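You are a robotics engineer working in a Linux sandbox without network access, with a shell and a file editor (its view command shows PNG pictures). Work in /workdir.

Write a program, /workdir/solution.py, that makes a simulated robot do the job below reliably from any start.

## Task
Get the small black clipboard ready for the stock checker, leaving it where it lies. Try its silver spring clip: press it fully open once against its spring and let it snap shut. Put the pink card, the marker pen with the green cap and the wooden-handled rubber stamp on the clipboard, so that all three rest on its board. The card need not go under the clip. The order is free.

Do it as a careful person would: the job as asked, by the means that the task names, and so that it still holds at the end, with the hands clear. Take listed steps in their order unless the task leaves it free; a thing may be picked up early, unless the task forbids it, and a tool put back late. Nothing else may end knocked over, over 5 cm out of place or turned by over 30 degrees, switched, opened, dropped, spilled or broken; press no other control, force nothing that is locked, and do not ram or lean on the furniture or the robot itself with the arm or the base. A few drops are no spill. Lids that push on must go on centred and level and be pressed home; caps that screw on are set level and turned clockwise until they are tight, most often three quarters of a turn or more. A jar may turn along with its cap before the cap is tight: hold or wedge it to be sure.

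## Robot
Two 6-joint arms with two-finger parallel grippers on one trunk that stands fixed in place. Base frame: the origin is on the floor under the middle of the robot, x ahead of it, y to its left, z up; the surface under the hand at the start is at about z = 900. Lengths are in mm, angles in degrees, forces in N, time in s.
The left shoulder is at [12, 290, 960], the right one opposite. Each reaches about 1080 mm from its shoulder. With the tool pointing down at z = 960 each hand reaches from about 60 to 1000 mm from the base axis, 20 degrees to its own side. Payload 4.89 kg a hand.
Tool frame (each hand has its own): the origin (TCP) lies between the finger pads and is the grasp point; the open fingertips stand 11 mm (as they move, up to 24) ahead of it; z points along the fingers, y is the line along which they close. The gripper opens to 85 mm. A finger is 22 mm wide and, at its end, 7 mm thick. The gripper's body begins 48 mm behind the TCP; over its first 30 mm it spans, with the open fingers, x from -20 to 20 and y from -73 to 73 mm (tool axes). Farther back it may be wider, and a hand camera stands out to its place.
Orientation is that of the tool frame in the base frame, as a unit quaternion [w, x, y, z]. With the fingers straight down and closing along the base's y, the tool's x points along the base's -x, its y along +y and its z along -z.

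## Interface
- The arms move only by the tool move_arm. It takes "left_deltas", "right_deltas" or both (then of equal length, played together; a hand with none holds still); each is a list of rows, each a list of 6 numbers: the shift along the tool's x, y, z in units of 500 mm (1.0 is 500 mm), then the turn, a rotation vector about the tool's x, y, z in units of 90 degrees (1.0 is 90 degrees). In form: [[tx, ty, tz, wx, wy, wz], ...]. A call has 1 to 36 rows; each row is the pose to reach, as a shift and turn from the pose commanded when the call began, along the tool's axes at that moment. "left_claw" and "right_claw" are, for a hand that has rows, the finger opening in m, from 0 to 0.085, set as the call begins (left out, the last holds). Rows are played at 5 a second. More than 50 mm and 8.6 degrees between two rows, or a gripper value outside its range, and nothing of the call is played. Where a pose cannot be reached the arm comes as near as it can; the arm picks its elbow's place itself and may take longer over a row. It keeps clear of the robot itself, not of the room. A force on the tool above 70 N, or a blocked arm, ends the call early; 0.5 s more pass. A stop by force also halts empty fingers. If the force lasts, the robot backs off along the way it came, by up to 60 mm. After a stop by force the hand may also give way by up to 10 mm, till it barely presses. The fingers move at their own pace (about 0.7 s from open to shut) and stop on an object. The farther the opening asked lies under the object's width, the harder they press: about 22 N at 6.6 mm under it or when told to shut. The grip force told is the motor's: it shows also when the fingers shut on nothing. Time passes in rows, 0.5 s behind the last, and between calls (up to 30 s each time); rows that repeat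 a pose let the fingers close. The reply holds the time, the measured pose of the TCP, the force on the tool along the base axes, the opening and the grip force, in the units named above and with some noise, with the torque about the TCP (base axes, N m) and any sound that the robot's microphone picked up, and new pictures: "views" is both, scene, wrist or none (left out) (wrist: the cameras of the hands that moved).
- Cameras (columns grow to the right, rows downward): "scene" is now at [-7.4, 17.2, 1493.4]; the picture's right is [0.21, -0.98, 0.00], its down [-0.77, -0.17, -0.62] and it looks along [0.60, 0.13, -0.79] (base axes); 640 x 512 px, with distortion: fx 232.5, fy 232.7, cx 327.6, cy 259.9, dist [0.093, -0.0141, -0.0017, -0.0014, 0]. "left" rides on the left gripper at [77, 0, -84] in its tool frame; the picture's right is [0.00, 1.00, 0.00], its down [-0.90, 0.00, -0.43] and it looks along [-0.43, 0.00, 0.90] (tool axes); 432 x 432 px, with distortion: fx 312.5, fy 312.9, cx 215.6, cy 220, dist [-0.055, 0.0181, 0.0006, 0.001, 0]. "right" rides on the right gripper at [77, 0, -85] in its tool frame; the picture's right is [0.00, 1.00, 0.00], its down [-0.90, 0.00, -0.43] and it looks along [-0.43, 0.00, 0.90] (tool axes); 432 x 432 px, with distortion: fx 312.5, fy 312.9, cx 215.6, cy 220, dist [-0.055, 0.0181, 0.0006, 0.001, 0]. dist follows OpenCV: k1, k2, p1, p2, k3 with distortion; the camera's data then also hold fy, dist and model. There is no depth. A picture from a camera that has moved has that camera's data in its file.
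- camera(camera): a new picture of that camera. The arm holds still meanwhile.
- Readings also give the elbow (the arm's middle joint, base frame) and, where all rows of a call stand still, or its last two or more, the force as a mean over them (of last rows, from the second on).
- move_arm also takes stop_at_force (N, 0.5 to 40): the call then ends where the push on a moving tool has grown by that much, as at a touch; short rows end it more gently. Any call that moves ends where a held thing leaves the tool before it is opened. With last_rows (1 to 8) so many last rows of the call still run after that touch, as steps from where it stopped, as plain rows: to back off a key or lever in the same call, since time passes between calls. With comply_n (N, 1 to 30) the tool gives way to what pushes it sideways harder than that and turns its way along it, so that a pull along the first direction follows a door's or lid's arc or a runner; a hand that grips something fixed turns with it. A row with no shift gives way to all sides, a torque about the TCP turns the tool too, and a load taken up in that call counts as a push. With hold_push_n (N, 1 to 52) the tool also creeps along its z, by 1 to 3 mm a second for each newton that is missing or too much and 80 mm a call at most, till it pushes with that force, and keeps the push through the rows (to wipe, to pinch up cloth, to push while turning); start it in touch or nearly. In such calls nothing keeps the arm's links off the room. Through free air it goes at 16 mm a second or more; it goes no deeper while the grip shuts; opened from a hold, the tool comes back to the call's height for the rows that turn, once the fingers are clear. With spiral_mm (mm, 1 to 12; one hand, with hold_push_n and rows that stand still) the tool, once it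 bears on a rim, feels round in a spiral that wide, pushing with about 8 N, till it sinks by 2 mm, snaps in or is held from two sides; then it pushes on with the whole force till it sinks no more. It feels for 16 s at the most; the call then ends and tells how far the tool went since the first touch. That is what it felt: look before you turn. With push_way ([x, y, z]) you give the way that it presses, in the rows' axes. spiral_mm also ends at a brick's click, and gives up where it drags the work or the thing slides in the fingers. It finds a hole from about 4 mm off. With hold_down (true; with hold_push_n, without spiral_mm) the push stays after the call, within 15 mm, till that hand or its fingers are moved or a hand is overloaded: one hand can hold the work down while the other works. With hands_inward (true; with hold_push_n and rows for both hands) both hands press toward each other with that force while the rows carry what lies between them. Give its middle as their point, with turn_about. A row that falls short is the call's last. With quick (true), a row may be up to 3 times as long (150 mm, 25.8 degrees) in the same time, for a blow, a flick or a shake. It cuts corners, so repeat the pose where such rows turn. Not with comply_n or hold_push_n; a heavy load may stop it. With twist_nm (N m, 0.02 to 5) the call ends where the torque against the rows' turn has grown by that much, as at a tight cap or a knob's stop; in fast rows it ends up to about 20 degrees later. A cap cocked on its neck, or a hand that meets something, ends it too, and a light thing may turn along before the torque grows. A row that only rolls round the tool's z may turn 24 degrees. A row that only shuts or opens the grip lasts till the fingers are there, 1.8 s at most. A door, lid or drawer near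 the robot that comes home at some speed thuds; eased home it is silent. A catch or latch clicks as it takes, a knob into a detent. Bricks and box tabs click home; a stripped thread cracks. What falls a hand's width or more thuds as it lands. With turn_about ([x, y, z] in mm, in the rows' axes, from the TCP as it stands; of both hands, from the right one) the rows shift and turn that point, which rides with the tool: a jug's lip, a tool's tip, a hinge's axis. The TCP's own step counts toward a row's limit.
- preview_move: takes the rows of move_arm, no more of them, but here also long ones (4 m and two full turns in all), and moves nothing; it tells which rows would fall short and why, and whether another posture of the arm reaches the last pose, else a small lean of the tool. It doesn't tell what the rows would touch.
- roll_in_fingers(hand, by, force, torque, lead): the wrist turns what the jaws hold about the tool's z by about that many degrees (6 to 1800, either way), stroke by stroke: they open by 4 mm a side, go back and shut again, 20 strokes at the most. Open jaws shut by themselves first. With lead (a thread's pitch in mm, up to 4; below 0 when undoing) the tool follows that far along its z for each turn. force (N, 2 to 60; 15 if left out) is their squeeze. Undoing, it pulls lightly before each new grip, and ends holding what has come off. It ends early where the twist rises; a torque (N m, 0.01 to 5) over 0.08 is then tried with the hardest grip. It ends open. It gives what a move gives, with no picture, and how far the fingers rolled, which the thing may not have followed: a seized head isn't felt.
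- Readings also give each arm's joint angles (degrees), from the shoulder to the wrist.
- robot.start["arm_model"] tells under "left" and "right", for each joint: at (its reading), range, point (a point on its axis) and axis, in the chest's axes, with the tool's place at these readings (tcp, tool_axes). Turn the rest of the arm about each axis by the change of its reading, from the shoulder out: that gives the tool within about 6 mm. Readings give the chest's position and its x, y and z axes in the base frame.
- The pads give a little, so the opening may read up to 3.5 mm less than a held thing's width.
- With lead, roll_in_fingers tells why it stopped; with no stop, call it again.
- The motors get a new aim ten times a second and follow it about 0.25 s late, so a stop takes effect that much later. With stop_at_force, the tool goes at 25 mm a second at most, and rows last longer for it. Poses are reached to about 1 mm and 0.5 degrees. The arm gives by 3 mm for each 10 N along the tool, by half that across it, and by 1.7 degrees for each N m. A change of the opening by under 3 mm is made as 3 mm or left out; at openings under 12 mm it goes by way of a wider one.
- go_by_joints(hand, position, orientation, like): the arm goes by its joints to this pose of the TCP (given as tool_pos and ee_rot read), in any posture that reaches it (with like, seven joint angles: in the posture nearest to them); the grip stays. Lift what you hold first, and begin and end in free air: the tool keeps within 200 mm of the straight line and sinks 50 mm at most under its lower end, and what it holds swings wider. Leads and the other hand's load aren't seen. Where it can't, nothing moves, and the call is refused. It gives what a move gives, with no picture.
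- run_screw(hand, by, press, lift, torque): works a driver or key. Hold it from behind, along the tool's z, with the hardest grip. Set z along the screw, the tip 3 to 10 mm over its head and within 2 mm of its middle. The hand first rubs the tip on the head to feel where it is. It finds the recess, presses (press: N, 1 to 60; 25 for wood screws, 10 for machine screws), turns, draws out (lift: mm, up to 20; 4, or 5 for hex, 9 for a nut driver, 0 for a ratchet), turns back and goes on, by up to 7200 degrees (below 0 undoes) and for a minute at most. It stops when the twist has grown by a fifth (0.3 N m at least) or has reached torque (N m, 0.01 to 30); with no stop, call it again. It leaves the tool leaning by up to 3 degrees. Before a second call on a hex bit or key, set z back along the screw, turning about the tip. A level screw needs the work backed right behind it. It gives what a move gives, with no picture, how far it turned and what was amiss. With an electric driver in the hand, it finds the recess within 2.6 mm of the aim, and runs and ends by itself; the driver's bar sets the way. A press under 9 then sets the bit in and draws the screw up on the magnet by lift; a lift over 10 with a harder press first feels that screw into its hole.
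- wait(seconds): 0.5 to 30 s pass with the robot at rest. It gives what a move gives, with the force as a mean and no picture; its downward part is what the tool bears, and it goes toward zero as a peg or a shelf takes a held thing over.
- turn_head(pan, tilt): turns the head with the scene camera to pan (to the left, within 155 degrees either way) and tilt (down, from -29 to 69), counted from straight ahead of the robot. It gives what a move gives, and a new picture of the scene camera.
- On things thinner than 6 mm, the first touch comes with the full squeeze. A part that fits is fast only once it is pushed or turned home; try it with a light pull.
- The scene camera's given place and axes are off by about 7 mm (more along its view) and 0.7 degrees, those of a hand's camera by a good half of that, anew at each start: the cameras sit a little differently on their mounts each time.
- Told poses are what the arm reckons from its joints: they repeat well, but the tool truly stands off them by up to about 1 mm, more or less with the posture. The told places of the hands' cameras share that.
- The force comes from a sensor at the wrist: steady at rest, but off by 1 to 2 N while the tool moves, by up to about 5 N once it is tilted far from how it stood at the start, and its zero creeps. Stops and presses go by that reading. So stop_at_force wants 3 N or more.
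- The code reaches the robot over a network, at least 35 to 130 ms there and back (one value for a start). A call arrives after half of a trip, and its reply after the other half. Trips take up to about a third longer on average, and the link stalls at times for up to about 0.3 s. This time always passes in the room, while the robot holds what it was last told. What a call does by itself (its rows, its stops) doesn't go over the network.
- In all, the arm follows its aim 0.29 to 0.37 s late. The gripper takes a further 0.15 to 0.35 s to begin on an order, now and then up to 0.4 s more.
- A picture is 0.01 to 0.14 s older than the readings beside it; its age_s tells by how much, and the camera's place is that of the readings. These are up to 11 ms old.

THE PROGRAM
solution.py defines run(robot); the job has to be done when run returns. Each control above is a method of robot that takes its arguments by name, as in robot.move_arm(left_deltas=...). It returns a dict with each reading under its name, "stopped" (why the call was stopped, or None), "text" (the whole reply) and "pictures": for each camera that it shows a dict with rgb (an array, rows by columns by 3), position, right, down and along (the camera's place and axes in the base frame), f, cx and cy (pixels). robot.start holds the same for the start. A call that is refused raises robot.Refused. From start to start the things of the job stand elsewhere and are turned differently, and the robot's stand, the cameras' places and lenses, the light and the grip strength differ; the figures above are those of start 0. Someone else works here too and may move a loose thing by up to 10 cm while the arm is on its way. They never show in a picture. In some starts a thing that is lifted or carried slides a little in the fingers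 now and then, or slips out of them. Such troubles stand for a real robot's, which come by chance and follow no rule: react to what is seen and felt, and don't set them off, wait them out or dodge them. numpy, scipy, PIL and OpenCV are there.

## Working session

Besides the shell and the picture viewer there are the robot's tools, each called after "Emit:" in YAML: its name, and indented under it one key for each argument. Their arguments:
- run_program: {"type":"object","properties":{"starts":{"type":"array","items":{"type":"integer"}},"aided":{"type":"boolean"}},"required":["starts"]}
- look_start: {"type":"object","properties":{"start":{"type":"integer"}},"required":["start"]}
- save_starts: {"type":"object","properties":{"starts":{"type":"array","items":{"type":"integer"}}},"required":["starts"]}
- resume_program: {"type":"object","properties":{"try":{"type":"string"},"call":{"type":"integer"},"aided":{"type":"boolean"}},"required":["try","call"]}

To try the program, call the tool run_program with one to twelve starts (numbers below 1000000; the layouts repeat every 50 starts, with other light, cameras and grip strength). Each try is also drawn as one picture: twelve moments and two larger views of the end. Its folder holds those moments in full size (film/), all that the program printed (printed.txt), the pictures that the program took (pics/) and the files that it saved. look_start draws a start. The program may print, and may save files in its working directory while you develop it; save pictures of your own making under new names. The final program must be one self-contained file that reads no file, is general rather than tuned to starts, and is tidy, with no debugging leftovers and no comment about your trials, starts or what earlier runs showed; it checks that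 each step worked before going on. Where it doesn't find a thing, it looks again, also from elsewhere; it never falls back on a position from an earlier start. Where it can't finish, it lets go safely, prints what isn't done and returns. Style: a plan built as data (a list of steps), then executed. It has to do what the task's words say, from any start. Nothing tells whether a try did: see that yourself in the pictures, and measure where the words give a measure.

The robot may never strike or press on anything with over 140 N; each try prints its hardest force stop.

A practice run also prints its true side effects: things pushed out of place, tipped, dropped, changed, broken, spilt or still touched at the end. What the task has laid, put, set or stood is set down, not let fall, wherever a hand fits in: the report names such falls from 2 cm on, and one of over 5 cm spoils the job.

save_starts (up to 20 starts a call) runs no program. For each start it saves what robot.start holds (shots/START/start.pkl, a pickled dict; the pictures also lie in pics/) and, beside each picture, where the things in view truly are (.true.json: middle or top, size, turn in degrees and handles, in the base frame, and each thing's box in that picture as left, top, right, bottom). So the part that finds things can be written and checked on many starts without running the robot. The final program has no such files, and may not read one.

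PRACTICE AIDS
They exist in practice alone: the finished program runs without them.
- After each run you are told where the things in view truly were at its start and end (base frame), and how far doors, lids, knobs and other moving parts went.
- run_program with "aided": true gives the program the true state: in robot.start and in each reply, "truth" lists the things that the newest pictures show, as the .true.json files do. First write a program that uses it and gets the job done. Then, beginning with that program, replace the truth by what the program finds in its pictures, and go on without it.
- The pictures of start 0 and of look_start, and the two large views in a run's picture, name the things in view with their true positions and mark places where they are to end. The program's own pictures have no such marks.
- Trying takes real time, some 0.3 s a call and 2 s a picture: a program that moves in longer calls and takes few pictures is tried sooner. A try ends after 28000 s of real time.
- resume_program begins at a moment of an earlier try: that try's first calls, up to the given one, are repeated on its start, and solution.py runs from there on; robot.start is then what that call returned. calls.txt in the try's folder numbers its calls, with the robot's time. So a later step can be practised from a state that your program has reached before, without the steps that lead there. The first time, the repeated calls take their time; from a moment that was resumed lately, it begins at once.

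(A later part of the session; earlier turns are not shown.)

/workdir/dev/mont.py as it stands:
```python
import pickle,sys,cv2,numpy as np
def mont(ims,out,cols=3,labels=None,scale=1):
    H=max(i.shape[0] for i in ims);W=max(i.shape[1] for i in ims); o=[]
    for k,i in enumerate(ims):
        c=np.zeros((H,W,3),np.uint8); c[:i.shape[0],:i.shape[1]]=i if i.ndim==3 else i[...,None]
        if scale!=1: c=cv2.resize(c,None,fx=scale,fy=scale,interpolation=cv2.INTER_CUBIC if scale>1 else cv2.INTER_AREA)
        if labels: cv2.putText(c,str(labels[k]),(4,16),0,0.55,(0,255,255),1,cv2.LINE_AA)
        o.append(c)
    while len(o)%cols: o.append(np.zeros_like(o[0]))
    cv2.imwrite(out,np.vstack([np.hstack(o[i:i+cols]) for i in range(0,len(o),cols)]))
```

View /workdir/view/a.png

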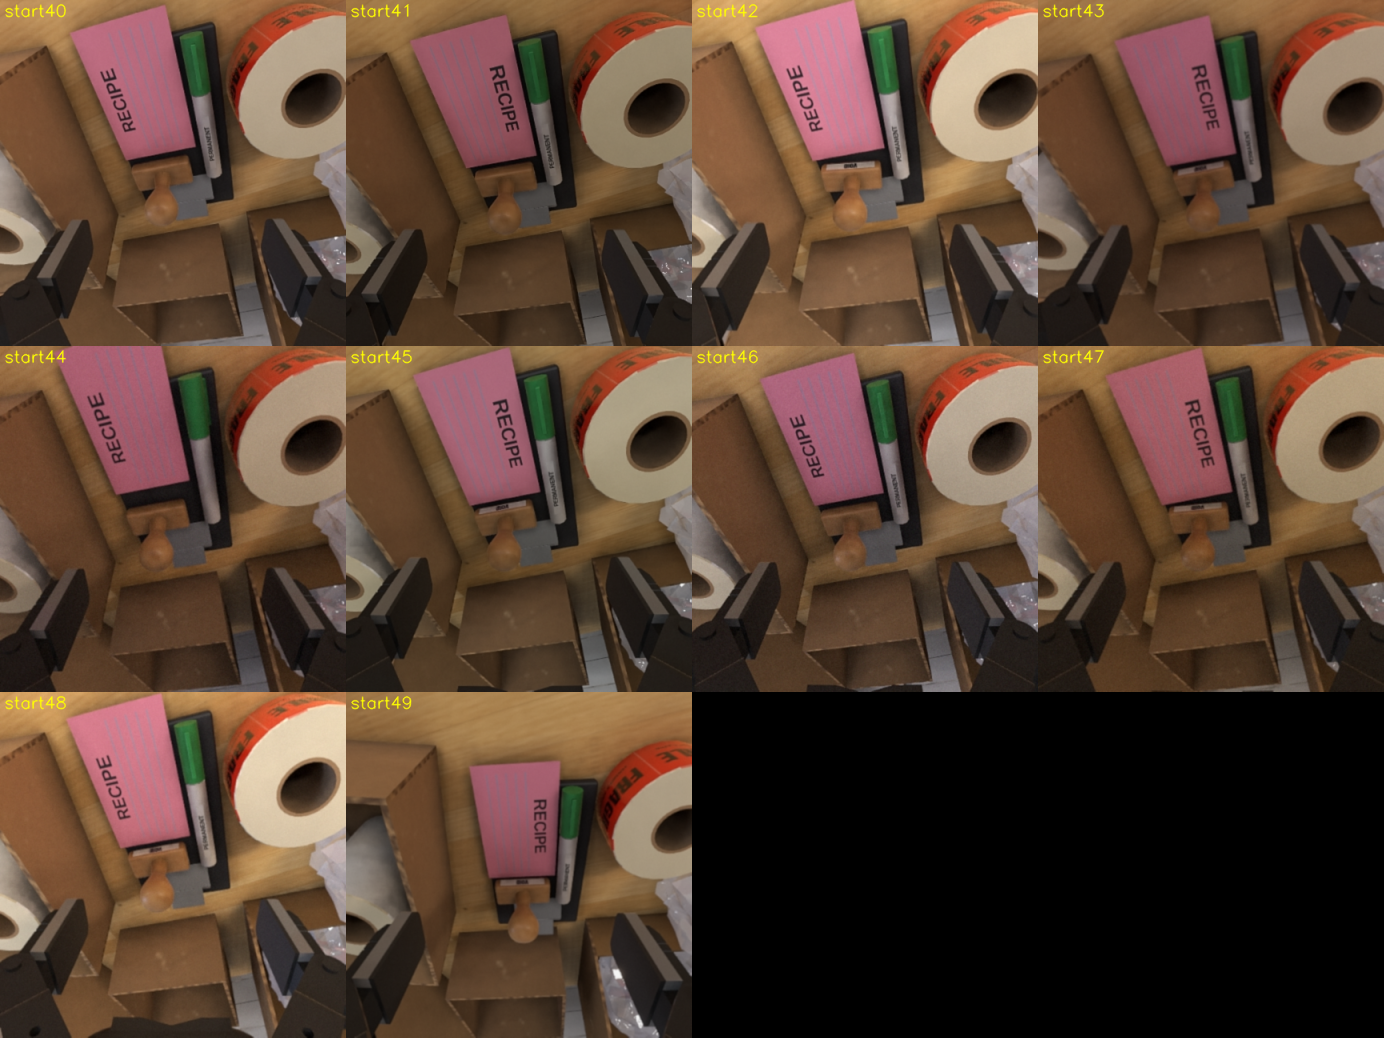

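View /workdir/runs/042_start49/film.png

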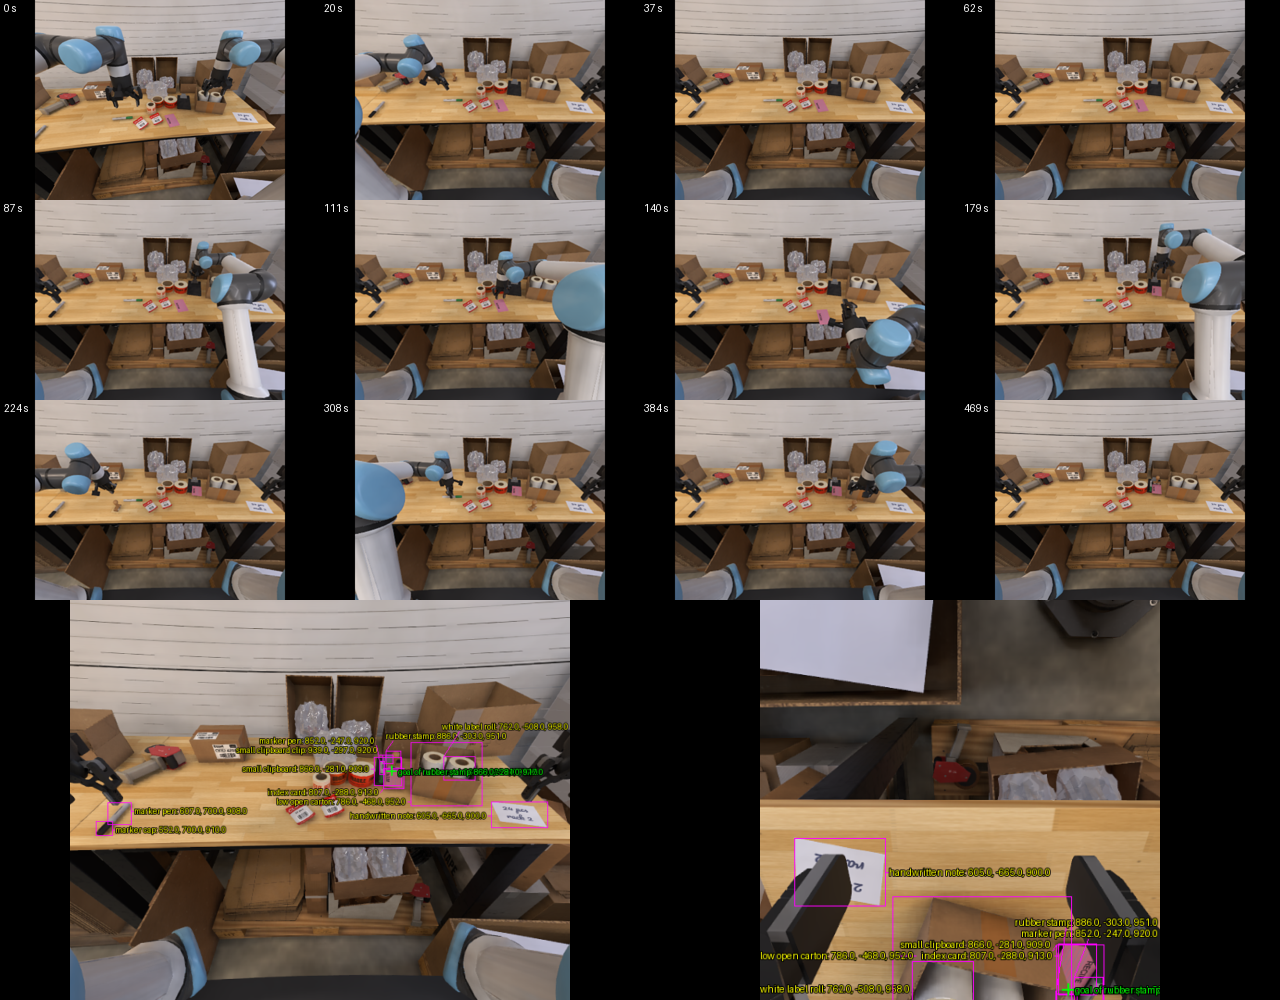

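```bash
cd /workdir && ls runs/042_start49/pics | grep png | tr '\n' ' '; echo; cat dev/bycall.py; sed -n 156,230p runs/042_start49/calls.txt | tr '\n' ';'
```

```text
000_left.png 000_right.png 000_scene.png 003_scene.png 005_right.png 008_scene.png 010_left.png 013_left.png 015_left.png 018_left.png 020_left.png 023_left.png 025_left.png 028_scene.png 030_right.png 033_right.png 035_right.png 038_right.png 040_right.png 043_right.png 045_right.png 048_scene.png 050_right.png 053_right.png 055_right.png 058_right.png 072_right.png 074_right.png 077_right.png 080_right.png 082_right.png 086_right.png 096_right.png 099_right.png 119_right.png 121_right.png 123_scene.png 125_left.png 127_left.png 130_left.png 132_left.png 135_left.png 138_left.png 146_left.png 148_left.png 150_left.png 154_left.png 156_left.png 168_right.png 170_right.png 173_left.png 175_left.png 178_left.png 181_left.png 183_left.png 195_right.png 197_right.png 199_right.png 202_right.png 205_right.png 207_right.png 217_right.png 219_right.png 221_right.png 224_right.png 226_right.png 228_right.png 231_right.png 233_right.png 243_right.png 245_right.png 247_right.png 250_right.png 252_right.png 254_right.png 256_right.png 258_right.png 267_right.png 269_right.png 
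import sys,glob,os; sys.path.insert(0,'/workdir/dev')
from mont import *
sc=float(sys.argv[1]); ims=[]; names=[]
for spec in sys.argv[2:]:
    r,a,b=spec.split(':'); d='/workdir/runs/'+r
    calls=[int(l.split()[0]) for l in open(d+'/calls.txt') if l.split()[-1] in('camera','turn_head') or ' turn_head' in l]
    fs=sorted(glob.glob(d+'/pics/*.png'),key=lambda f:int(os.path.basename(f).split('_')[0]))[3:]
    for c,f in zip(calls,fs):
        if int(a)<=c<=int(b) and 'scene' not in f: ims.append(cv2.imread(f)); names.append(f'{r[9:]}:{c}({os.path.basename(f)[:5]})')
mont(ims,'/workdir/view/a.png',int(1300/(432*sc)),names,sc)
156 323.0 s move_arm;157 325.1 s move_arm;158 326.9 s move_arm;159 331.4 s move_arm;160 334.3 s move_arm;161 334.5 s camera;162 337.1 s move_arm;163 337.3 s camera;164 339.9 s move_arm;165 340.0 s camera;166 342.7 s move_arm;167 342.8 s camera;168 345.1 s move_arm;169 349.2 s move_arm;170 349.4 s camera;171 353.2 s move_arm;172 353.3 s camera;173 355.9 s move_arm;174 357.8 s move_arm;175 362.4 s move_arm;176 366.5 s move_arm;177 368.9 s move_arm;178 371.0 s move_arm;179 372.8 s move_arm;180 375.3 s move_arm;181 375.4 s camera;182 378.1 s move_arm;183 378.3 s camera;184 380.9 s move_arm;185 381.1 s camera;186 383.8 s move_arm;187 384.0 s camera;188 386.7 s move_arm;189 386.9 s camera;190 389.5 s move_arm;191 389.7 s camera;192 392.1 s move_arm;193 394.7 s move_arm;194 394.9 s camera;195 398.8 s move_arm;196 398.9 s camera;197 401.5 s move_arm;198 403.2 s move_arm;199 408.6 s move_arm;200 411.8 s move_arm;201 414.1 s move_arm;202 416.2 s move_arm;203 417.6 s move_arm;204 422.8 s move_arm;205 422.9 s camera;206 425.7 s move_arm;207 425.8 s camera;208 428.5 s move_arm;209 428.7 s camera;210 431.3 s move_arm;211 431.4 s camera;212 434.5 s move_arm;213 434.6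 s camera;214 437.2 s move_arm;215 437.4 s camera;216 440.4 s move_arm;217 440.5 s camera;218 443.1 s move_arm;219 443.3 s camera;220 444.8 s move_arm;221 450.3 s move_arm;222 454.3 s move_arm;223 457.1 s move_arm;224 458.6 s move_arm;225 460.8 s move_arm;226 463.1 s move_arm;227 463.2 s camera;228 465.9 s move_arm;229 466.0 s camera;230 469.2 s move_arm;
```

```bash
cd /workdir && cat src/d_job.py
```

```text
# ---------------------------------------------------------------- what is known of the bench

ALIKE = 0.5                     # the likeness from which a thing counts as seen


class Job:
    """The two arms, where things were last seen, and what is left to do."""

    def __init__(self, robot):
        self.robot, self.palette = robot, Palette()
        self.left, self.right = Arm(robot, "left"), Arm(robot, "right")
        self.edge = None        # a Spot on the bench's front edge, heading into the bench
        self.seen = {}          # thing -> Spot
        self.views = []         # the two pictures in which a thing was last measured
        self.attempt = 0        # how often the present step has been tried before
        self.clip_tried, self.missing = False, [CARD, MARKER, STAMP]

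    def nearest(self, point):
        return self.left if point[1] > 0 else self.right

    def take(self, arm):
        """Have the other arm make room for this one."""
        (self.left if arm is self.right else self.right).park()
        return arm

    def in_turn(self, options, patience):
        """The options, best first; once the step has failed more than `patience` times, the others get their turn."""
        first = max(self.attempt - patience, 0) % len(options)
        return options[first:] + options[:first]

    def survey(self):
        self.left.park()
        self.right.park()
        return View(self.robot.turn_head(pan=0, tilt=42)["pictures"]["scene"], self.palette)

    def on_board(self, spot, margin=0):
        if CLIPBOARD not in self.seen:
            return False
        along, across, _ = self.seen[CLIPBOARD].local(spot.middle)
        return abs(along) < 100 - margin and abs(across) < 55 - margin

    def sightings(self, view, thing, around, radius, least, count=4, pull=0.001):
        """Spots where the view may show the thing, the best first; each mm from `around` counts `pull` against one."""
        spots = view.find(thing, BENCH, around, radius, count)
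        if thing is not CLIPBOARD:
            spots = [fit([view], thing, replace(spot, z=BOARD_TOP)) if self.on_board(spot) else spot for spot in spots]
        elif thing in self.seen:                # once it is loaded, too little of its black shows to find it by
            spots.append(fit([view], thing, self.seen[thing]))
        found = [(view.likeness(thing, spot), spot) for spot in spots if -15 < self.edge.local(spot.middle)[0] < 680]
        found.sort(key=lambda entry: entry[0] - pull * apart(entry[1].middle, around), reverse=True)
        return [spot for likeness, spot in found if likeness > least]

    def places_to_look(self, thing):
        """Where it was last seen, then what the head makes out, then all over the bench."""
        if thing in self.seen:
            yield self.seen[thing].middle
        middle = np.array([self.edge.x + 320, 0, BENCH])
        for spot in self.sightings(self.survey(), thing, middle, 620, 0.3, count=12, pull=0)[:4]:
            yield spot.middle
        for y, depth in product((400, 150, -100, -350), (110, 330, 520)):
            yield np.array([self.edge.x + depth, y, BENCH])

    def look_for(self, thing, point, arm=None):
        """Measure a thing that lies near the point, in two hand pictures from different sides."""
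        if arm is None or abs(point[1] - arm.base[1]) > 680:
            arm = self.nearest(point)
        self.take(arm)
        side = -25 if self.attempt % 2 else 25
        for _ in range(3):
            yaw = 0 if thing is CLIPBOARD else np.clip(arm.outward(point), -30, 30)
            try:
                first = arm.look_at(point, yaw + side)
                found = self.sightings(first, thing, point, 220, ALIKE - 0.1)
                if not found:
                    break
                point, aimed = found[0].middle, apart(found[0].middle, point) < 60
                if aimed:
                    self.views = [first, arm.look_at(point, yaw - side, lean=15)]
                    spot = self.measure(thing, found[0])
                    if spot:
                        return spot
                    side = -side
            except OutOfSight:
                break
        return None

    def measure(self, thing, guess):
        """The spot on which the last two views agree, if there is one; it may lie on top of something low."""
        def likeness(shape, place):
            return min(view.likeness(shape, place) for view in self.views)

        spot, bar = fit(self.views, thing, guess), ALIKE - 0.1 if thing is FALLEN_STAMP else ALIKE
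        if thing not in (CARD, CLIPBOARD):
            free = fit(self.views, thing, spot, free_height=True)
            spot = free if 7 < free.z - spot.z < 40 else spot
        if thing in RIVAL:
            for place in self.sightings(self.views[0], RIVAL[thing], spot.middle, 60, ALIKE - 0.1)[:2]:
                bar = max(bar, likeness(RIVAL[thing], fit(self.views, RIVAL[thing], place)))
        if likeness(thing, spot) < bar:
            return None
        self.seen[thing] = spot
        return spot

    def measure_again(self, thing):
        """The thing's spot, if the last two views show it about where it was."""
        return self.measure(thing, self.seen[thing]) if thing in self.seen else None

    def locate(self, thing, arm=None):
        for point in self.places_to_look(thing):
            spot = self.look_for(thing, point, arm)
            if spot:
                return spot
        raise Trouble(f"the {thing.name} is nowhere to be seen")

    def confirm(self, arm, thing, spot, tolerance):
        """One more picture from where the hand is now: the thing must still be at its spot."""
        view = arm.picture()
        now = fit([view], thing, spot)
        if apart(now.middle, spot.middle) > tolerance or view.likeness(thing, now, np.mean) < ALIKE - 0.15:
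            raise Trouble(f"the {thing.name} is no longer where it was")
        return replace(now, yaw=spot.yaw + wrap(now.yaw - spot.yaw, thing.period))

    def free_spot(self, arm, wish, room, stray):
        """The point within `stray` mm of `wish` that best combines being near with `room` mm of bare bench."""
        view = self.take(arm).look_at(wish, arm.outward(wish) / 2, distance=380)
        points = grid(wish, 240, 4, BENCH)
        bare = np.maximum(view.sample("bench", points), view.sample("pink", points))
        bare = (cv2.medianBlur(bare, 5) > 0.4) & (self.edge.local(points)[..., 0] > 0)
        space = 4 * cv2.distanceTransform(np.pad(bare, 1).astype(np.uint8), cv2.DIST_L2, 5)[1:-1, 1:-1]
        distance = np.linalg.norm(points - wish, axis=-1)
        merit = np.where(distance < stray, 10 * np.minimum(space, room) - distance, -np.inf)
        best = np.unravel_index(np.argmax(merit), merit.shape)
        if space[best] < 0.55 * room:
            raise Trouble("there is no free place on the bench")
        return points[best]

    def let_go(self):
        """After trouble: set down what is held, open the fingers and get both hands clear."""
        self.left.reading = self.right.reading = self.robot.wait(seconds=0.5)
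        for arm in (self.left, self.right):
            if arm.holding:
                with suppress(Trouble, self.robot.Refused):
                    arm.shift((BENCH - arm.position[2]) * Z, pace=3, touch=4)
            with suppress(Trouble, self.robot.Refused):
                if 0.5 < arm.gap < 36 and arm.read("grasp_force") > 5:
                    arm.grip(arm.gap + 12)
                arm.holding = False
                if arm.lies_level:
                    arm.shift(-45 * heading(bearing(arm.axes[:, 2])), pace=10)
            with suppress(Trouble, self.robot.Refused):
                if arm.lies_level:
                    stand_wrist_up(self)
                arm.rise()


# ---------------------------------------------------------------- getting one's bearings

def front_edge(view, guess, span):
    """The straight line near the guess where lit bench gives way to the dark below it."""
    depths = np.arange(-span - 10, span + 70, 1.0)
    strip = np.stack(np.meshgrid(depths, np.arange(-150, 151, 6.0), [0.0], indexing="ij"), axis=-1)[:, :, 0]
    lines = []
    for yaw in np.arange(-10, 10.1, 0.5):
        points = guess.moved(yaw=yaw).place(strip)
        light, bench, seen = (view.sample(layer, points) for layer in ("light", "bench", "seen"))
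        step = np.clip(light[8:] - light[:-8], -0.5, 1) * (seen[8:] * seen[:-8] > 0.99)
        behind = np.array([bench[row + 8:row + 68].mean() for row in range(len(step) - 60)])
        merit = step.mean(axis=1)[:len(behind)] * behind
        row = np.argmax(cv2.blur(merit, (1, 5)))
        lines.append((merit[row], guess.moved(yaw=yaw).moved(depths[row + 4])))
    merit, line = max(lines, key=lambda entry: entry[0])
    if merit < 0.1:
        raise Trouble("the bench's edge is not to be seen")
    return line


def find_edge(job):
    """Roughly with the head's camera, then closely with the right hand's."""
    rough = front_edge(job.survey(), Spot(450.0, 60.0 * job.attempt - 150, BENCH), 200)
    view = job.right.look_at(rough.place([80, 0, 0]), 0, lean=-10, distance=300)
    job.edge = front_edge(view, rough, 70)
    job.left.look_limit = job.right.look_limit = job.edge.x + 410


def learn_camera(job, side, thing):
    """Work out how a hand camera really sits, from pictures of one thing taken from many sides."""
    arm = getattr(job, side)
    spot = job.locate(thing, arm)
    views, outward = list(job.views), np.clip(arm.outward(spot.middle), -20, 20)
    for swing, lean, aside, distance in ((-80, -10, 0, 260), (-45, 20, 80, 260), (0, 0, 0, 400),
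                                         (45, 20, -80, 260), (80, -10, 0, 260)):
        aim = spot.middle + aside * heading(outward + swing + 90)
        views.append(job.take(arm).look_at(aim, outward + swing, lean, distance))
    ends = np.array([[-40, 0, thing.blob[0][2]], [40, 0, thing.blob[0][2]]])
    fits = [(view, fit([view], thing, spot, free_height=thing is CARD)) for view in views]
    marks = [(view.shot, view.project(here.place(ends))) for view, here in fits if view.likeness(thing, here) > ALIKE]
    if len(marks) < 6:
        raise Trouble(f"the {thing.name} is missing from some pictures")

    def misses(values):
        points = spot.moved(values[6], values[7], 0, values[8]).place(ends)
        pixels = [Camera(shot, values[:6]).project(points) - mark for shot, mark in marks]
        return np.r_[np.ravel(pixels) / 0.5, values[:6] / [3, 3, 7, 0.3, 0.3, 0.3]]

    result = least_squares(misses, np.zeros(9))
    if np.abs(result.fun[:-6]).max() > 12:
        raise Trouble(f"the pictures of the {thing.name} do not agree")
    arm.mount = result.x[:6]


def locate_board(job):
    board = job.locate(CLIPBOARD, job.right)
    if abs(board.yaw) > 60:
        raise Trouble("the board's open end does not face the robot")
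    return board


# ---------------------------------------------------------------- the clip

def try_clip(job):
    """Push the clip's lever down to its stop with the shut fingers, then whip them away."""
    board = locate_board(job)
    arm, axes = job.take(job.right), attitude(board.yaw, 10)

    def fingers_at(height):
        return board.place([92, 0, height]) - axes @ [11, 0, fingertip(0)], axes

    arm.travel(*fingers_at(42), gap=0)
    touched = arm.move(fingers_at(20), pace=2, touch=3)
    top = arm.position[2]
    if not touched or not fingers_at(23)[0][2] < top < fingers_at(37)[0][2]:
        raise Trouble("the clip's lever is not where it was seen")
    arm.press(16)
    for _ in range(8):
        before = arm.position[2]
        arm.press(3)
        push, at_stop = arm.read("wrist_force")[2], before - arm.position[2] < 0.4
        if at_stop and push > 22 or push > 45:
            break
    stroke = top - arm.position[2]
    arm.play([(arm.position - 120 * axes[:, 2], axes)] * 3, quick=True)
    if not (at_stop and 5 < stroke < 15):
        raise Trouble("the clip did not open fully")
    job.clip_tried = True


# ---------------------------------------------------------------- the card

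OVERHANG = 40.0                 # how far the card is drawn out over the bench's edge
CARD_SLOT = (-56.0, -18.0)      # the card's middle on the board
PINCH_Y, PINCH_YAW = -140.0, 4.0                # here the level right hand passes clear of the trunk
TURNOVER = np.array([400.0, -200.0, 1120.0])    # here it has room to change its posture


def rubbing_path(start, end, yaw, swing):
    """Poses from start to end. A card turns only while it slides, so small loops lengthen the way as needed."""
    radius, way = 11, abs(swing) * 4
    loops = np.ceil(way / (2 * np.pi * radius)) if way > apart(start, end) + 10 else 0
    return [(start + share * (end - start) + radius * (X - heading(360 * loops * share)), attitude(yaw + share * swing))
            for share in np.linspace(0, 1, int(18 * loops) + 2)[1:]]


def slide_card(job, card, goal, gap, twist=0, ahead=0):
    """Press two fingertips on the card, `ahead` of its middle and twisted against it, and draw it to the goal."""
    arm, axes = job.take(job.right), attitude(card.yaw + twist)
    touch = card.place([ahead, 0, CARD_THICKNESS + fingertip(gap)])
    arm.travel(touch + 45 * Z, axes, gap=gap)
    job.confirm(arm, CARD, card, 5)
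    if not arm.move((touch + 12 * Z, axes), pace=5, touch=3) and not arm.move((touch - 15 * Z, axes), pace=2, touch=3):
        raise Trouble("the fingers did not meet the card")
    if arm.position[2] > touch[2] + 14:
        raise Trouble("the fingers met something above the card")
    arm.press(7)
    job.seen[CARD] = goal
    end = at_height(goal.place([ahead, 0, 0]), arm.position[2])
    arm.move(*rubbing_path(arm.position, end, card.yaw + twist, goal.yaw - card.yaw), pace=4.5, spin=2)
    arm.shift(30 * Z, pace=8)


def draw_card_out(job, card):
    """Bring the card to the bench's edge in front of the board, end on and partly over the edge."""
    edge = job.edge
    wish = edge.place([80, PINCH_Y - edge.y, 0])
    ready = Spot(*job.free_spot(job.right, wish, 76, 25), PINCH_YAW)
    goal = ready.moved(CARD_LENGTH / 2 - OVERHANG - edge.local(ready.middle)[0])
    for _ in range(6):
        card = replace(card, yaw=goal.yaw + wrap(card.yaw - goal.yaw, 180))
        deep, aside, _ = goal.local(card.middle)
        askew = card.yaw - goal.yaw
        if -5 < deep < 10 and abs(aside) < 20 and abs(askew) < 5:
            return card
        if deep > 5 and abs(aside) < 25 and abs(askew) < deep / 5.5:
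            slide_card(job, card, goal, 45, ahead=22)                   # by the part that stays on the bench
        else:
            slide_card(job, card, ready, 85, twist=-90 if askew > -15 else 90)      # with the best purchase
        card = job.locate(CARD, job.right)
    raise Trouble("the card would not come to the bench's edge")


def stand_wrist_up(job):
    """From the level posture back to the usual one."""
    arm = job.right
< truncated lines 303-364 >
...hold_push_n=4)
    job.seen[CARD] = slot
    arm.move(behind(slot, 12, low + 4), pace=6)


def lay_card(job):
    slot = locate_board(job).moved(*CARD_SLOT, BOARD_TOP - BENCH)

    def lies_short(card):
        """With one end on the board, about in line with the slot but short of it."""
        return (slot.local(card.middle)[0] < -8 and abs(wrap(card.yaw - slot.yaw, 180)) < 35
                and any(job.on_board(card.moved(end), margin=5) for end in (-CARD_LENGTH / 2, CARD_LENGTH / 2)))

    card = job.locate(CARD, job.right)
    if not job.on_board(card) and not lies_short(card):
        pinch_card(job, draw_card_out(job, card))
        ease_card_down(job, slot)
        stand_wrist_up(job)
        card = job.locate(CARD, job.right)
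    if lies_short(card):
        push_card_on(job, card, slot)
        card = job.locate(CARD, job.right)
    if not job.on_board(card, margin=20):
        raise Trouble("the card is not well on the board")


# ---------------------------------------------------------------- the marker and the stamp

LANE = 110.0                    # things are carried across the bench this far behind its edge
RELAY = {MARKER: 60.0, STAMP: -95.0}    # where they change hands: so far left of the board's open end
MARKER_END = 47.0               # over the board the marker is held this far from its middle


@dataclass(frozen=True, eq=False)
class Hold:
    """A way to hold a thing, in the thing's own axes."""
    point: np.ndarray
    yaw: float
    lean: float
    width: float

    def pose(self, spot):
        return spot.place(self.point), attitude(spot.yaw + self.yaw, self.lean)

    def hover(self, spot):
        position, axes = self.pose(spot)
        return position - 60 * axes[:, 2], axes

    def workable(self, arm, *spots):
        return all(arm.can_reach(self.hover(spot), self.pose(spot), self.pose(spot.moved(up=40))) for spot in spots)

    def clutter(self, view, spot):
        """The share of the room for the fingers, on both sides of the thing, that is not bare bench."""
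        sides = np.array([0, 3, 6, 9, 12, 20, 28, 36]) + self.width / 2 + 8
        beside = box((-12, -6, 0, 6, 12), np.r_[-sides, sides], [0]) @ turn(Z, self.yaw).T
        return 1 - np.mean(view.sample("bench", spot.place(beside + at_height(self.point, 0))[None]))


def stamp_hold(yaw, lean):
    """By the knob, which lies well within the pads."""
    return Hold(KNOB_HEIGHT * Z - 3 * attitude(yaw, lean)[:, 2], yaw, lean, KNOB_WIDTH)


def marker_hold(job, marker, ahead):
    """Across the marker, `ahead` of its middle as the hand faces, the fingertips just clear of what is below."""
    yaw = 0 if abs(marker.yaw) < 125 else -180 * np.sign(marker.yaw)
    point = ahead * heading(yaw)
    juts_out = job.on_board(marker, margin=-50) and not job.on_board(marker.moved(*point), margin=-28)
    below = BENCH - marker.z if juts_out else 0
    return Hold(point + (below + 3.2 + fingertip(MARKER_WIDTH)) * Z, yaw, 0, MARKER_WIDTH)


def pick(job, arm, thing, spot, hold):
    """Take a thing, checking from just above it and again with the fingers round it that it is still there."""
    job.take(arm).travel(*hold.hover(spot), gap=hold.width + 20)
    spot = job.confirm(arm, thing, spot, 15)
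    if arm.move(hold.hover(spot), hold.pose(spot), pace=5, touch=5):
        if np.linalg.norm(arm.position - hold.pose(spot)[0]) > 7:
            raise Trouble(f"the fingers met something on the way to the {thing.name}")
        arm.shift(3 * Z)
    job.confirm(arm, thing, spot, 8)
    arm.grip(0)
    if abs(arm.gap - hold.width) > 5:
        raise Trouble(f"the fingers did not get the {thing.name}")
    arm.holding = True
    return spot


def carry(job, arm, thing, hold, route, clearance):
    """Take the held thing along the route, `clearance` above the bench, and set it down by feel at its end."""
    start, goal = route[0], route[-1]
    height = max(BENCH + clearance, start.z + 14)
    position, axes = hold.pose(goal)
    try:
        arm.move(hold.pose(replace(start, z=height)), pace=8)
        arm.move(*(hold.pose(replace(spot, z=height)) for spot in route[1:]), pace=22, spin=5)
        if not arm.move((position - 10 * Z, axes), pace=2, touch=5):
            raise Trouble(f"the {thing.name} did not come to rest")
    finally:
        job.seen[thing] = Spot(*at_height(arm.position, goal.z), goal.yaw)
    arm.grip(arm.gap + 12)
    job.seen[thing] = goal
    arm.shift(40 * Z, pace=8)
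    arm.rise()


def front_of_board(job):
    """How far along the bench's edge the board's open end lies."""
    return job.edge.local(job.seen[CLIPBOARD].place([-100, 0, 0]))[1]


def clear_of_board(job, spot):
    """Tall things flank the board, so a spot at it is left and reached by this one, straight in front of it."""
    if not job.on_board(spot, margin=-85):
        return spot
    board = job.seen[CLIPBOARD]
    return Spot(*board.place([-185, board.local(spot.middle)[1], 0]), spot.yaw)


def way_to_lane(job, arm, start):
    """How far along the edge to join the lane, so that the way there leads over the barest bench."""
    depth, across, _ = job.edge.local(clear_of_board(job, start).middle)
    if depth < LANE + 110:
        return across
    view = arm.look_at(job.edge.place([(depth + LANE) / 2, across, 0]), 0, distance=380)

    def clutter(aside):
        strip = box(np.linspace(LANE + 80, depth - 25, 30), np.arange(-48, 49, 4), [0])
        strip[:, 1] += across + aside * (depth - strip[:, 0]) / (depth - LANE)
        return 1 - np.mean(view.sample("bench", job.edge.place(strip)[None])) + abs(aside) / 2000

    return across + min(range(-100, 151, 25), key=clutter)


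def lane_route(job, start, joining, end):
    """From start to end by the lane along the front of the bench, where the thing is also turned."""
    first, last = clear_of_board(job, start), clear_of_board(job, end)
    if apart(first.middle, last.middle) < 150:
        return [start, first, replace(first, yaw=(start.yaw + end.yaw) / 2), last, end]
    leaving = job.edge.local(last.middle)[1]
    lane = [Spot(*job.edge.place([LANE, joining + share * (leaving - joining), 0]),
                 start.yaw + share * (end.yaw - start.yaw)) for share in (0, 0.45, 0.9)]
    return [start, first, *lane, last, end]


def move_to_relay(job, thing, spot):
    """Set a thing down on bare bench in front of the clipboard, where the right hand can take it freely."""
    arm, above = job.left if spot.y > -150 else job.right, job.views[0]
    if thing is STAMP:
        holds = [stamp_hold(arm.outward(spot.middle) - spot.yaw, lean) for lean in range(0, 60, 5)]
    else:
        holds = [marker_hold(job, spot, ahead) for ahead in (0, 20, -20, 52, -52)]
        holds = job.in_turn(sorted(holds, key=lambda hold: hold.clutter(above, spot) + abs(hold.point[0]) / 300), 2)
    point = job.free_spot(arm, job.edge.place([100, front_of_board(job) + RELAY[thing], 0]), 80, 60)
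    joining = way_to_lane(job, arm, spot)
    for hold in holds:
        goal = Spot(*point, arm.outward(point) - hold.yaw)
        if hold.workable(arm, spot, goal):
            spot = pick(job, arm, thing, spot, hold)
            carry(job, arm, thing, hold, lane_route(job, spot, joining, goal), 36)
            return locate_upright(job, thing, job.right)
    raise Trouble(f"the {thing.name} is out of reach")


def knob_hold(knob, yaw, lean):
    """The knob between the very fingertips, which leaves room to lean far."""
    return Hold(knob - 14 * attitude(yaw, lean)[:, 2], yaw, lean, KNOB_WIDTH)


def lay_at_edge(job, fallen):
    """Lay the fallen stamp, knob inwards, near the bench's edge between the arms, where a leaning hand has room."""
    arm, across = job.nearest(fallen.middle), job.edge.local(fallen.middle)[1]
    point = job.free_spot(arm, job.edge.place([85, np.clip(fallen.y, -50, 50) - job.edge.y, 0]), 70, 130)
    laid = Spot(*point, job.nearest(point).outward(point))
    astray = wrap(fallen.yaw - laid.yaw)
    for skew, lean in product(job.in_turn([0, 25, -25], 1), (0, -20, 20, -40, 40)):
        hold = knob_hold(FALLEN_KNOB, skew - astray / 7, lean)
        if hold.workable(arm, fallen, laid):
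            fallen = pick(job, arm, FALLEN_STAMP, replace(fallen, yaw=laid.yaw + astray), hold)
            job.seen[STAMP] = laid
            carry(job, arm, FALLEN_STAMP, hold, lane_route(job, fallen, across, laid), 30)
            return laid
    raise Trouble("the fallen stamp is out of reach")


def stand_up(job, fallen):
    """Take the fallen stamp by its knob with the hand leaning one way, and set it down leaning the other."""
    lying, standing = knob_hold(FALLEN_KNOB, 0, -32), knob_hold(KNOB_HEIGHT * Z, -90, 58)
    laid = lay_at_edge(job, fallen)
    arm = job.nearest(laid.middle)
    laid = pick(job, arm, FALLEN_STAMP, laid, lying)
    arm.move(lying.pose(laid.moved(up=30)), pace=8)
    carry(job, arm, STAMP, standing, [laid.moved(yaw=90)] * 2, 25)


def locate_upright(job, thing, arm=None):
    """Where the thing rests; if trouble has left the stamp lying on its side, it is stood up first."""
    for point in job.places_to_look(thing):
        spot = job.look_for(thing, point, arm)
        if spot:
            return spot
        fallen = thing is STAMP and job.look_for(FALLEN_STAMP, point, arm)
        if fallen:
            stand_up(job, fallen)
            return job.locate(STAMP)
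    raise Trouble(f"the {thing.name} is nowhere to be seen")


def bring_over(job, thing):
    """The left hand cannot reach the board: it brings a thing that lies on its side over to the right hand."""
    spot = locate_upright(job, thing)
    if job.edge.local(spot.middle)[1] > front_of_board(job) + RELAY[thing] + 70 and not job.on_board(spot):
        return move_to_relay(job, thing, spot)
    return spot


def card_corner(job):
    """How far the card reaches along the board and to its left, or will once it lies there."""
    board = job.seen[CLIPBOARD]
    card = job.seen[CARD] if CARD in job.seen and job.on_board(job.seen[CARD]) else board.moved(*CARD_SLOT)
    return board.local(card.place(CARD.parts[0][1])).max(axis=0)[:2]


def stamp_room(job):
    """From where to where along the board the stamp may stand: between card and clip, else wholly on the card."""
    far = card_corner(job)[0]
    return (max(far + 1, 0), JAW_EDGE) if JAW_EDGE - far > 31 else (far - 50, far - 2)


def slot_for(job, thing):
    """The thing's place on the board: the marker's is beside the card, the stamp's crosswise beyond it."""
    if thing is MARKER:
        return job.seen[CLIPBOARD].moved(-27, np.clip(card_corner(job)[1] + 12, 31, 37), BOARD_TOP - BENCH)
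    return job.seen[CLIPBOARD].moved(np.mean(stamp_room(job)), -18, BOARD_TOP - BENCH, 90)


def well_placed(job, thing, spot):
    """In its slot; after three misses of that, anywhere well on the board will do."""
    slot = slot_for(job, thing)
    along, across, _ = np.abs(slot.local(spot.middle))
    if thing is MARKER:
        in_slot = along < 12 and across < 4.5 and abs(wrap(spot.yaw - slot.yaw, 180)) < 5
    else:
        foot, (near, far) = job.seen[CLIPBOARD].local(spot.place(STAMP_PARTS[0]))[:, 0], stamp_room(job)
        in_slot = along < 10 and near - 2 < foot.min() and foot.max() < far + 2
    return in_slot or job.attempt >= 3 and job.on_board(spot, margin=12)


def board_hold(job, thing, spot):
    """The hold in which the thing can go into its slot with the hand clear of all around, and that slot."""
    slot = slot_for(job, thing)
    if thing is STAMP:
        return stamp_hold(0, 0), replace(slot, yaw=spot.yaw + wrap(slot.yaw - spot.yaw, 180))
    hold = marker_hold(job, spot, MARKER_END)
    return hold, replace(slot, yaw=slot.yaw - hold.yaw)


def put_on_board(job, thing):
    arm, spot = job.right, bring_over(job, thing)
    if well_placed(job, thing, spot):
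        return
    hold, goal = board_hold(job, thing, spot)
    cramped = thing is MARKER and hold.clutter(job.views[0], spot) > 0.3
    nearly_there = job.on_board(spot) and job.seen[CLIPBOARD].local(spot.middle)[0] > -45
    if not nearly_there and (cramped or not hold.workable(arm, spot)):
        spot = move_to_relay(job, thing, spot)
    board = locate_board(job)
    job.measure_again(CARD)
    hold, goal = board_hold(job, thing, spot)
    if not hold.workable(arm, spot, goal):
        raise Trouble(f"the {thing.name}'s place is out of reach")
    spot = pick(job, arm, thing, spot, hold)
    route = [spot, goal]
    if board.local(spot.middle)[0] < -130:
        route = lane_route(job, spot, job.edge.local(spot.middle)[1], goal)
    carry(job, arm, thing, hold, route, 38 if thing is MARKER else 30)
    if not well_placed(job, thing, locate_upright(job, thing, arm)):
        raise Trouble(f"the {thing.name} is not in its place on the board")


def check_board(job):
    """See that all three rest on the board, and put back any that does not."""
    def rests_on_board(thing):
        spot = job.measure_again(thing)
        return spot is not None and job.on_board(spot, margin=20 if thing is CARD else 8)

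    locate_board(job)
    job.missing = [thing for thing in (CARD, MARKER, STAMP) if not rests_on_board(thing)]
    for thing in list(job.missing):
        if thing is CARD:
            lay_card(job)
        else:
            put_on_board(job, thing)
        job.missing.remove(thing)


# ---------------------------------------------------------------- the plan

@dataclass(frozen=True)
class Step:
    name: str
    action: object
    arguments: tuple = ()
    tries: int = 6
    vital: bool = False         # no later step can do without it


PLAN = [
    Step("find the bench's edge", find_edge, tries=3, vital=True),
    Step("learn the left camera", learn_camera, ("left", MARKER), tries=3),
    Step("learn the right camera", learn_camera, ("right", CARD), tries=3),
    Step("find the clipboard", locate_board, tries=2, vital=True),
    Step("try the clip", try_clip, tries=3),
    Step("lay the card on the board", lay_card),
    Step("bring the stamp over", bring_over, (STAMP,)),
    Step("put the marker on the board", put_on_board, (MARKER,)),
    Step("put the stamp on the board", put_on_board, (STAMP,)),
    Step("check the board", check_board, tries=3),
]


def perform(job, step):
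    for job.attempt in range(step.tries):
        try:
            step.action(job, *step.arguments)
            return True
        except (Trouble, job.robot.Refused) as trouble:
            print(f"{step.name}: {trouble}")
            job.let_go()
    return False


def run(robot):
    job = Job(robot)
    for step in PLAN:
        if not perform(job, step) and step.vital:
            break
    for arm in (job.left, job.right):
        with suppress(Trouble, robot.Refused):
            arm.park()
    undone = [f"the {thing.name} is not on the board" for thing in job.missing]
    undone += [] if job.clip_tried else ["the clip has not been tried"]
    print("Not done: " + "; ".join(undone) if undone else "The clipboard is ready.")
```

```bash
cd /workdir && python3 dev/bycall.py 0.6 042_start49:40:47 042_start49:58:66 042_start49:94:96 042_start49:136:139 042_start49:161:167 042_start49:181:230
```

```text
(no output)
```

View /workdir/view/a.png

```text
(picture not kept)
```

```bash
cd /workdir && sed -n 296,372p src/d_job.py; cat src/c_arm.py
```

```text
        card = job.locate(CARD, job.right)
    raise Trouble("the card would not come to the bench's edge")


def stand_wrist_up(job):
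    """From the level posture back to the usual one."""
    arm = job.right
    arm.move((at_height(arm.position, BENCH + 150), arm.axes), (TURNOVER, attitude(0, 90, 90)), pace=30)
    arm.change_posture(TURNOVER + 50 * X, attitude(0), arm.model["at"])


def pinch_card(job, card):
    """Take the overhanging end by its faces, with the hand level."""
    arm, axes = job.right, attitude(card.yaw, 90, 90)
    end = card.place([-CARD_LENGTH / 2, 0, CARD_THICKNESS / 2 + 0.5])
    before = end - 45 * axes[:, 2]
    arm.travel(TURNOVER + 50 * X, attitude(0), gap=24)
    arm.change_posture(TURNOVER, attitude(0, 90, 90), WRIST_ON_TOP)
    arm.move((at_height(before, BENCH + 150), axes), (before, axes), pace=25)
    if arm.move((end, axes), pace=4, touch=6):
        raise Trouble("the fingers met something before the card")
    arm.grip(0)
    if not 1 < arm.gap < 5:
        raise Trouble("the card is not between the fingers")
    arm.holding = True
    arm.move((end + 12 * Z, axes), pace=5)


def ease_card_down(job, slot):
    """Set the card's far end on the board, then lower the near end on the under finger and draw that away."""
    arm, gap = job.right, 18

    def tilted(pitch):
        return attitude(slot.yaw, 90 - pitch, 90)

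    def far_end_at(along, height):
        return slot.place([CARD_LENGTH / 2 + along, 0, height]) - CARD_LENGTH * tilted(22)[:, 2], tilted(22)

    def under_tip_at(along, height, pitch):
        tip = slot.place([along - CARD_LENGTH / 2, 0, height])
        return tip - tilted(pitch) @ [0, -gap / 2, fingertip(gap)], tilted(pitch)

    over_bench = at_height(arm.position + 75 * arm.axes[:, 2], far_end_at(0, 10)[0][2])
    try:
        arm.move((over_bench, attitude(bearing(arm.axes[:, 2]), 68, 90)), far_end_at(-125, 10), far_end_at(0, 10),
                 pace=15, spin=4)
    finally:
        job.seen[CARD] = Spot(*at_height(arm.position + 55 * arm.axes[:, 2], BENCH), slot.yaw)
    arm.move(far_end_at(0, 1.8), pace=3, touch=5)
    arm.grip(gap)
    arm.move(under_tip_at(19.5, 23, 30), under_tip_at(11.5, 12, 38), under_tip_at(5.5, 5, 46),
             under_tip_at(-2.5, 2, 48), under_tip_at(-20, 2, 48), pace=3, spin=2.5)
    arm.move(under_tip_at(-45, 40, 48), pace=15)


def push_card_on(job, card, slot):
    """Shove a card that lies only partly on the board into its slot, both fingertips against its near end."""
    arm, gap = job.take(job.right), 36
    card = replace(card, yaw=slot.yaw + wrap(card.yaw - slot.yaw, 180))
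    low = BENCH + fingertip(gap)

    def behind(spot, room, z):
        return at_height(spot.place([-CARD_LENGTH / 2 - 11 - room, 0, 0]), z), attitude(spot.yaw)

    arm.travel(*behind(card, 12, low + 30), gap=gap)
    if not arm.move(behind(card, 12, low - 10), pace=2, touch=3) or arm.position[2] > low + 5:
        raise Trouble("the fingers found no bare bench behind the card")
    low = arm.position[2]
    arm.move(behind(card, 0, low), behind(slot, 0, low), pace=5, spin=2, hold_push_n=4)
    job.seen[CARD] = slot
    arm.move(behind(slot, 12, low + 4), pace=6)


def lay_card(job):
    slot = locate_board(job).moved(*CARD_SLOT, BOARD_TOP - BENCH)

    def lies_short(card):
# ---------------------------------------------------------------- the arms

CAMERA_AT = np.array([77.0, 0.0, -84.5])        # a hand camera's place in tool axes
SIGHT_LINE = turn(Y, -17) @ Z                   # its line of sight that passes well clear of the fingers
CLEAR_HEIGHT = BENCH + 165                      # the TCP travels no lower between tasks
JOINTS = [0, 1, 3, 4, 5, 6]                     # the readings that belong to real joints
WRIST_ON_TOP = [45, 0, 0, 130, 40, -135, -90]   # posture in which the right hand can lie level, low down


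class Arm:
    """One arm with its gripper and camera. A pose is a pair: TCP position, tool axes."""

    def __init__(self, robot, side):
        self.robot, self.side, self.reading = robot, side, robot.start
        self.model = robot.start["arm_model"][side]
        self.chest = np.array(robot.start["chest position"])
        self.base = self.chest + self.model["point"][0]
        self.parking = np.array([400.0, 1.15 * self.base[1], 1160.0])
        self.mount, self.palette = np.zeros(6), Palette()
        self.look_limit = np.inf                # the greatest x at which the hand takes pictures
        self.holding = False

    def read(self, name):
        return self.reading[f"{self.side}_{name}"]

    @property
    def position(self):
        return np.array(self.read("tool_pos"), float)

    @property
    def axes(self):
        w, x, y, z = self.read("ee_rot")
        return Rotation.from_quat([x, y, z, w]).as_matrix()

    @property
    def gap(self):
        return self.read("finger_gap")

    @property
    def lies_level(self):
        """Whether the wrist is turned over, as in WRIST_ON_TOP."""
        return self.read("joint angles")[5] < 0

    def outward(self, point):
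        return bearing(point - self.base)

    def can_reach(self, *poses):
        """Whether the arm, in its usual posture, gets to these poses with some room to spare."""
        start, limits = np.array(self.model["at"], float), np.array(self.model["range"], float)[JOINTS]
        points, ways = self.chest + self.model["point"], np.array(self.model["axis"])

        def miss(angles, position, axes):
            place, frame = self.chest + self.model["tcp"], np.array(self.model["tool_axes"]).T
            for joint, angle in zip(JOINTS[::-1], angles[::-1]):
                swing = turn(ways[joint], angle - start[joint])
                place, frame = points[joint] + swing @ (place - points[joint]), swing @ frame
            return np.r_[place - position, 200 * (frame - axes).ravel()]

        spare = np.array([3, 3, 18, 3, 3, 3])
        bounds = (limits[:, 0] + spare, limits[:, 1] - 3)
        seed = np.clip(start[JOINTS], bounds[0] + 1, bounds[1] - 1)
        return all(least_squares(miss, seed, bounds=bounds, args=pose, max_nfev=30).cost < 1 for pose in poses)

    def play(self, poses, gap=None, **options):
        """One call of move_arm, a row for each pose; gives the reason if it was stopped."""
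        position, axes = self.position, self.axes
        options[f"{self.side}_deltas"] = [
            np.r_[(p - position) @ axes / 500, Rotation.from_matrix(axes.T @ a).as_rotvec(degrees=True) / 90].tolist()
            for p, a in poses]
        if gap is not None:
            options[f"{self.side}_claw"] = gap / 1000
        self.reading = self.robot.move_arm(**options)
        return self.reading["stopped"]

    def rows(self, poses, pace, spin):
        rows, position, axes = [], self.position, self.axes
        for goal, goal_axes in poses:
            swing = Rotation.from_matrix(axes.T @ goal_axes).as_rotvec(degrees=True)
            count = int(max(np.linalg.norm(goal - position) / pace, np.linalg.norm(swing) / spin)) + 1
            rows += [(position + (goal - position) * share, axes @ turn(swing, share))
                     for share in np.arange(1, count + 1) / count]
            position, axes = goal, goal_axes
        return rows + rows[-1:]

    def move(self, *poses, pace=40, spin=7, gap=None, touch=None, **options):
        """Go through the poses at `pace` mm a row. With `touch` (N), tell whether a touch ended the move."""
        rows = self.rows(poses, pace, spin)
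        if touch:
            options["stop_at_force"] = touch
        for first in range(0, len(rows), 36):
            batch = rows[first:first + 36]
            stopped = self.play(batch, gap, **options)
            if stopped and touch and "as much as was asked" in stopped:
                return True
            if stopped and "left the tool" in stopped and not self.holding:
                return self.move(poses[-1], pace=pace, spin=spin, touch=touch, **options)
            if self.holding and (self.gap < 1 or stopped and "left the tool" in stopped):
                self.holding = False
                raise Trouble("it slipped out of the fingers")
            if stopped:
                raise Trouble(f"the {self.side} arm was {stopped}")
            if np.linalg.norm(self.position - batch[-1][0]) > 10:
                raise Trouble(f"the {self.side} arm fell short")
        return False

    def shift(self, offset, **options):
        return self.move((self.position + offset, self.axes), **options)

    def press(self, depth):
        """Aim this much lower; against something firm the arm's give turns that into a steady push."""
        stopped = self.play([(self.position - depth * Z, self.axes)] * 3)
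        if stopped:
            raise Trouble(f"the {self.side} arm was {stopped}")

    def grip(self, gap):
        self.holding = False
        self.play([(self.position, self.axes)] * 6, gap)

    def rise(self):
        if self.position[2] < CLEAR_HEIGHT - 5:
            top = at_height(self.position, CLEAR_HEIGHT)
            inwards = -heading(self.outward(top))
            backs = [back for back in (0, 20, 40) if self.can_reach((top + back * inwards, self.axes))] + [60]
            self.move((top + backs[0] * inwards, self.axes), pace=25)

    def travel(self, position, axes, gap=None):
        """Go to a pose over everything on the bench, never turning the long way round."""
        self.rise()
        over = at_height(position, max(position[2], CLEAR_HEIGHT))
        poses = [(over, axes)]
        if np.dot(self.axes[:, 1], axes[:, 1]) < -0.5:
            poses.insert(0, ((self.position + over) / 2, attitude(0, 20)))
        self.move(*poses, gap=gap)
        if position[2] < CLEAR_HEIGHT - 1 and self.move((position, axes), pace=10, touch=8):
            raise Trouble(f"the {self.side} hand met something on its way down")

    def park(self):
        if np.linalg.norm(self.position - self.parking) > 20:
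            self.travel(self.parking, attitude(0), gap=85)

    def change_posture(self, position, axes, like):
        x, y, z, w = Rotation.from_matrix(axes).as_quat().tolist()
        self.reading = self.robot.go_by_joints(hand=self.side, position=position.tolist(),
                                               orientation=[w, x, y, z], like=list(like))
        if np.linalg.norm(self.position - position) > 12:
            raise Trouble(f"the {self.side} arm did not change its posture")

    def picture(self):
        hidden = [part @ self.axes.T + self.position for part in gripper_parts(self.gap)]
        return View(self.robot.camera(camera=self.side)["pictures"][self.side], self.palette, self.mount, hidden)

    def look_at(self, point, yaw, lean=-5, distance=260):
        """Picture of a point from the bearing yaw, with the tool leaned further if it must be to get there."""
        outward = self.outward(point)
        for more, swing in product(range(0, 60, 10), (yaw, (yaw + outward) / 2)):
            axes = attitude(swing, lean + more)
            sight = axes @ SIGHT_LINE
            touching = point - axes @ CAMERA_AT
            pose = touching - sight * max(distance, (CLEAR_HEIGHT - touching[2]) / -sight[2]), axes
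            if pose[0][0] < self.look_limit and self.can_reach(pose):
                self.travel(*pose, gap=85)
                return self.picture()
        raise OutOfSight(f"the {self.side} hand cannot look there")
```

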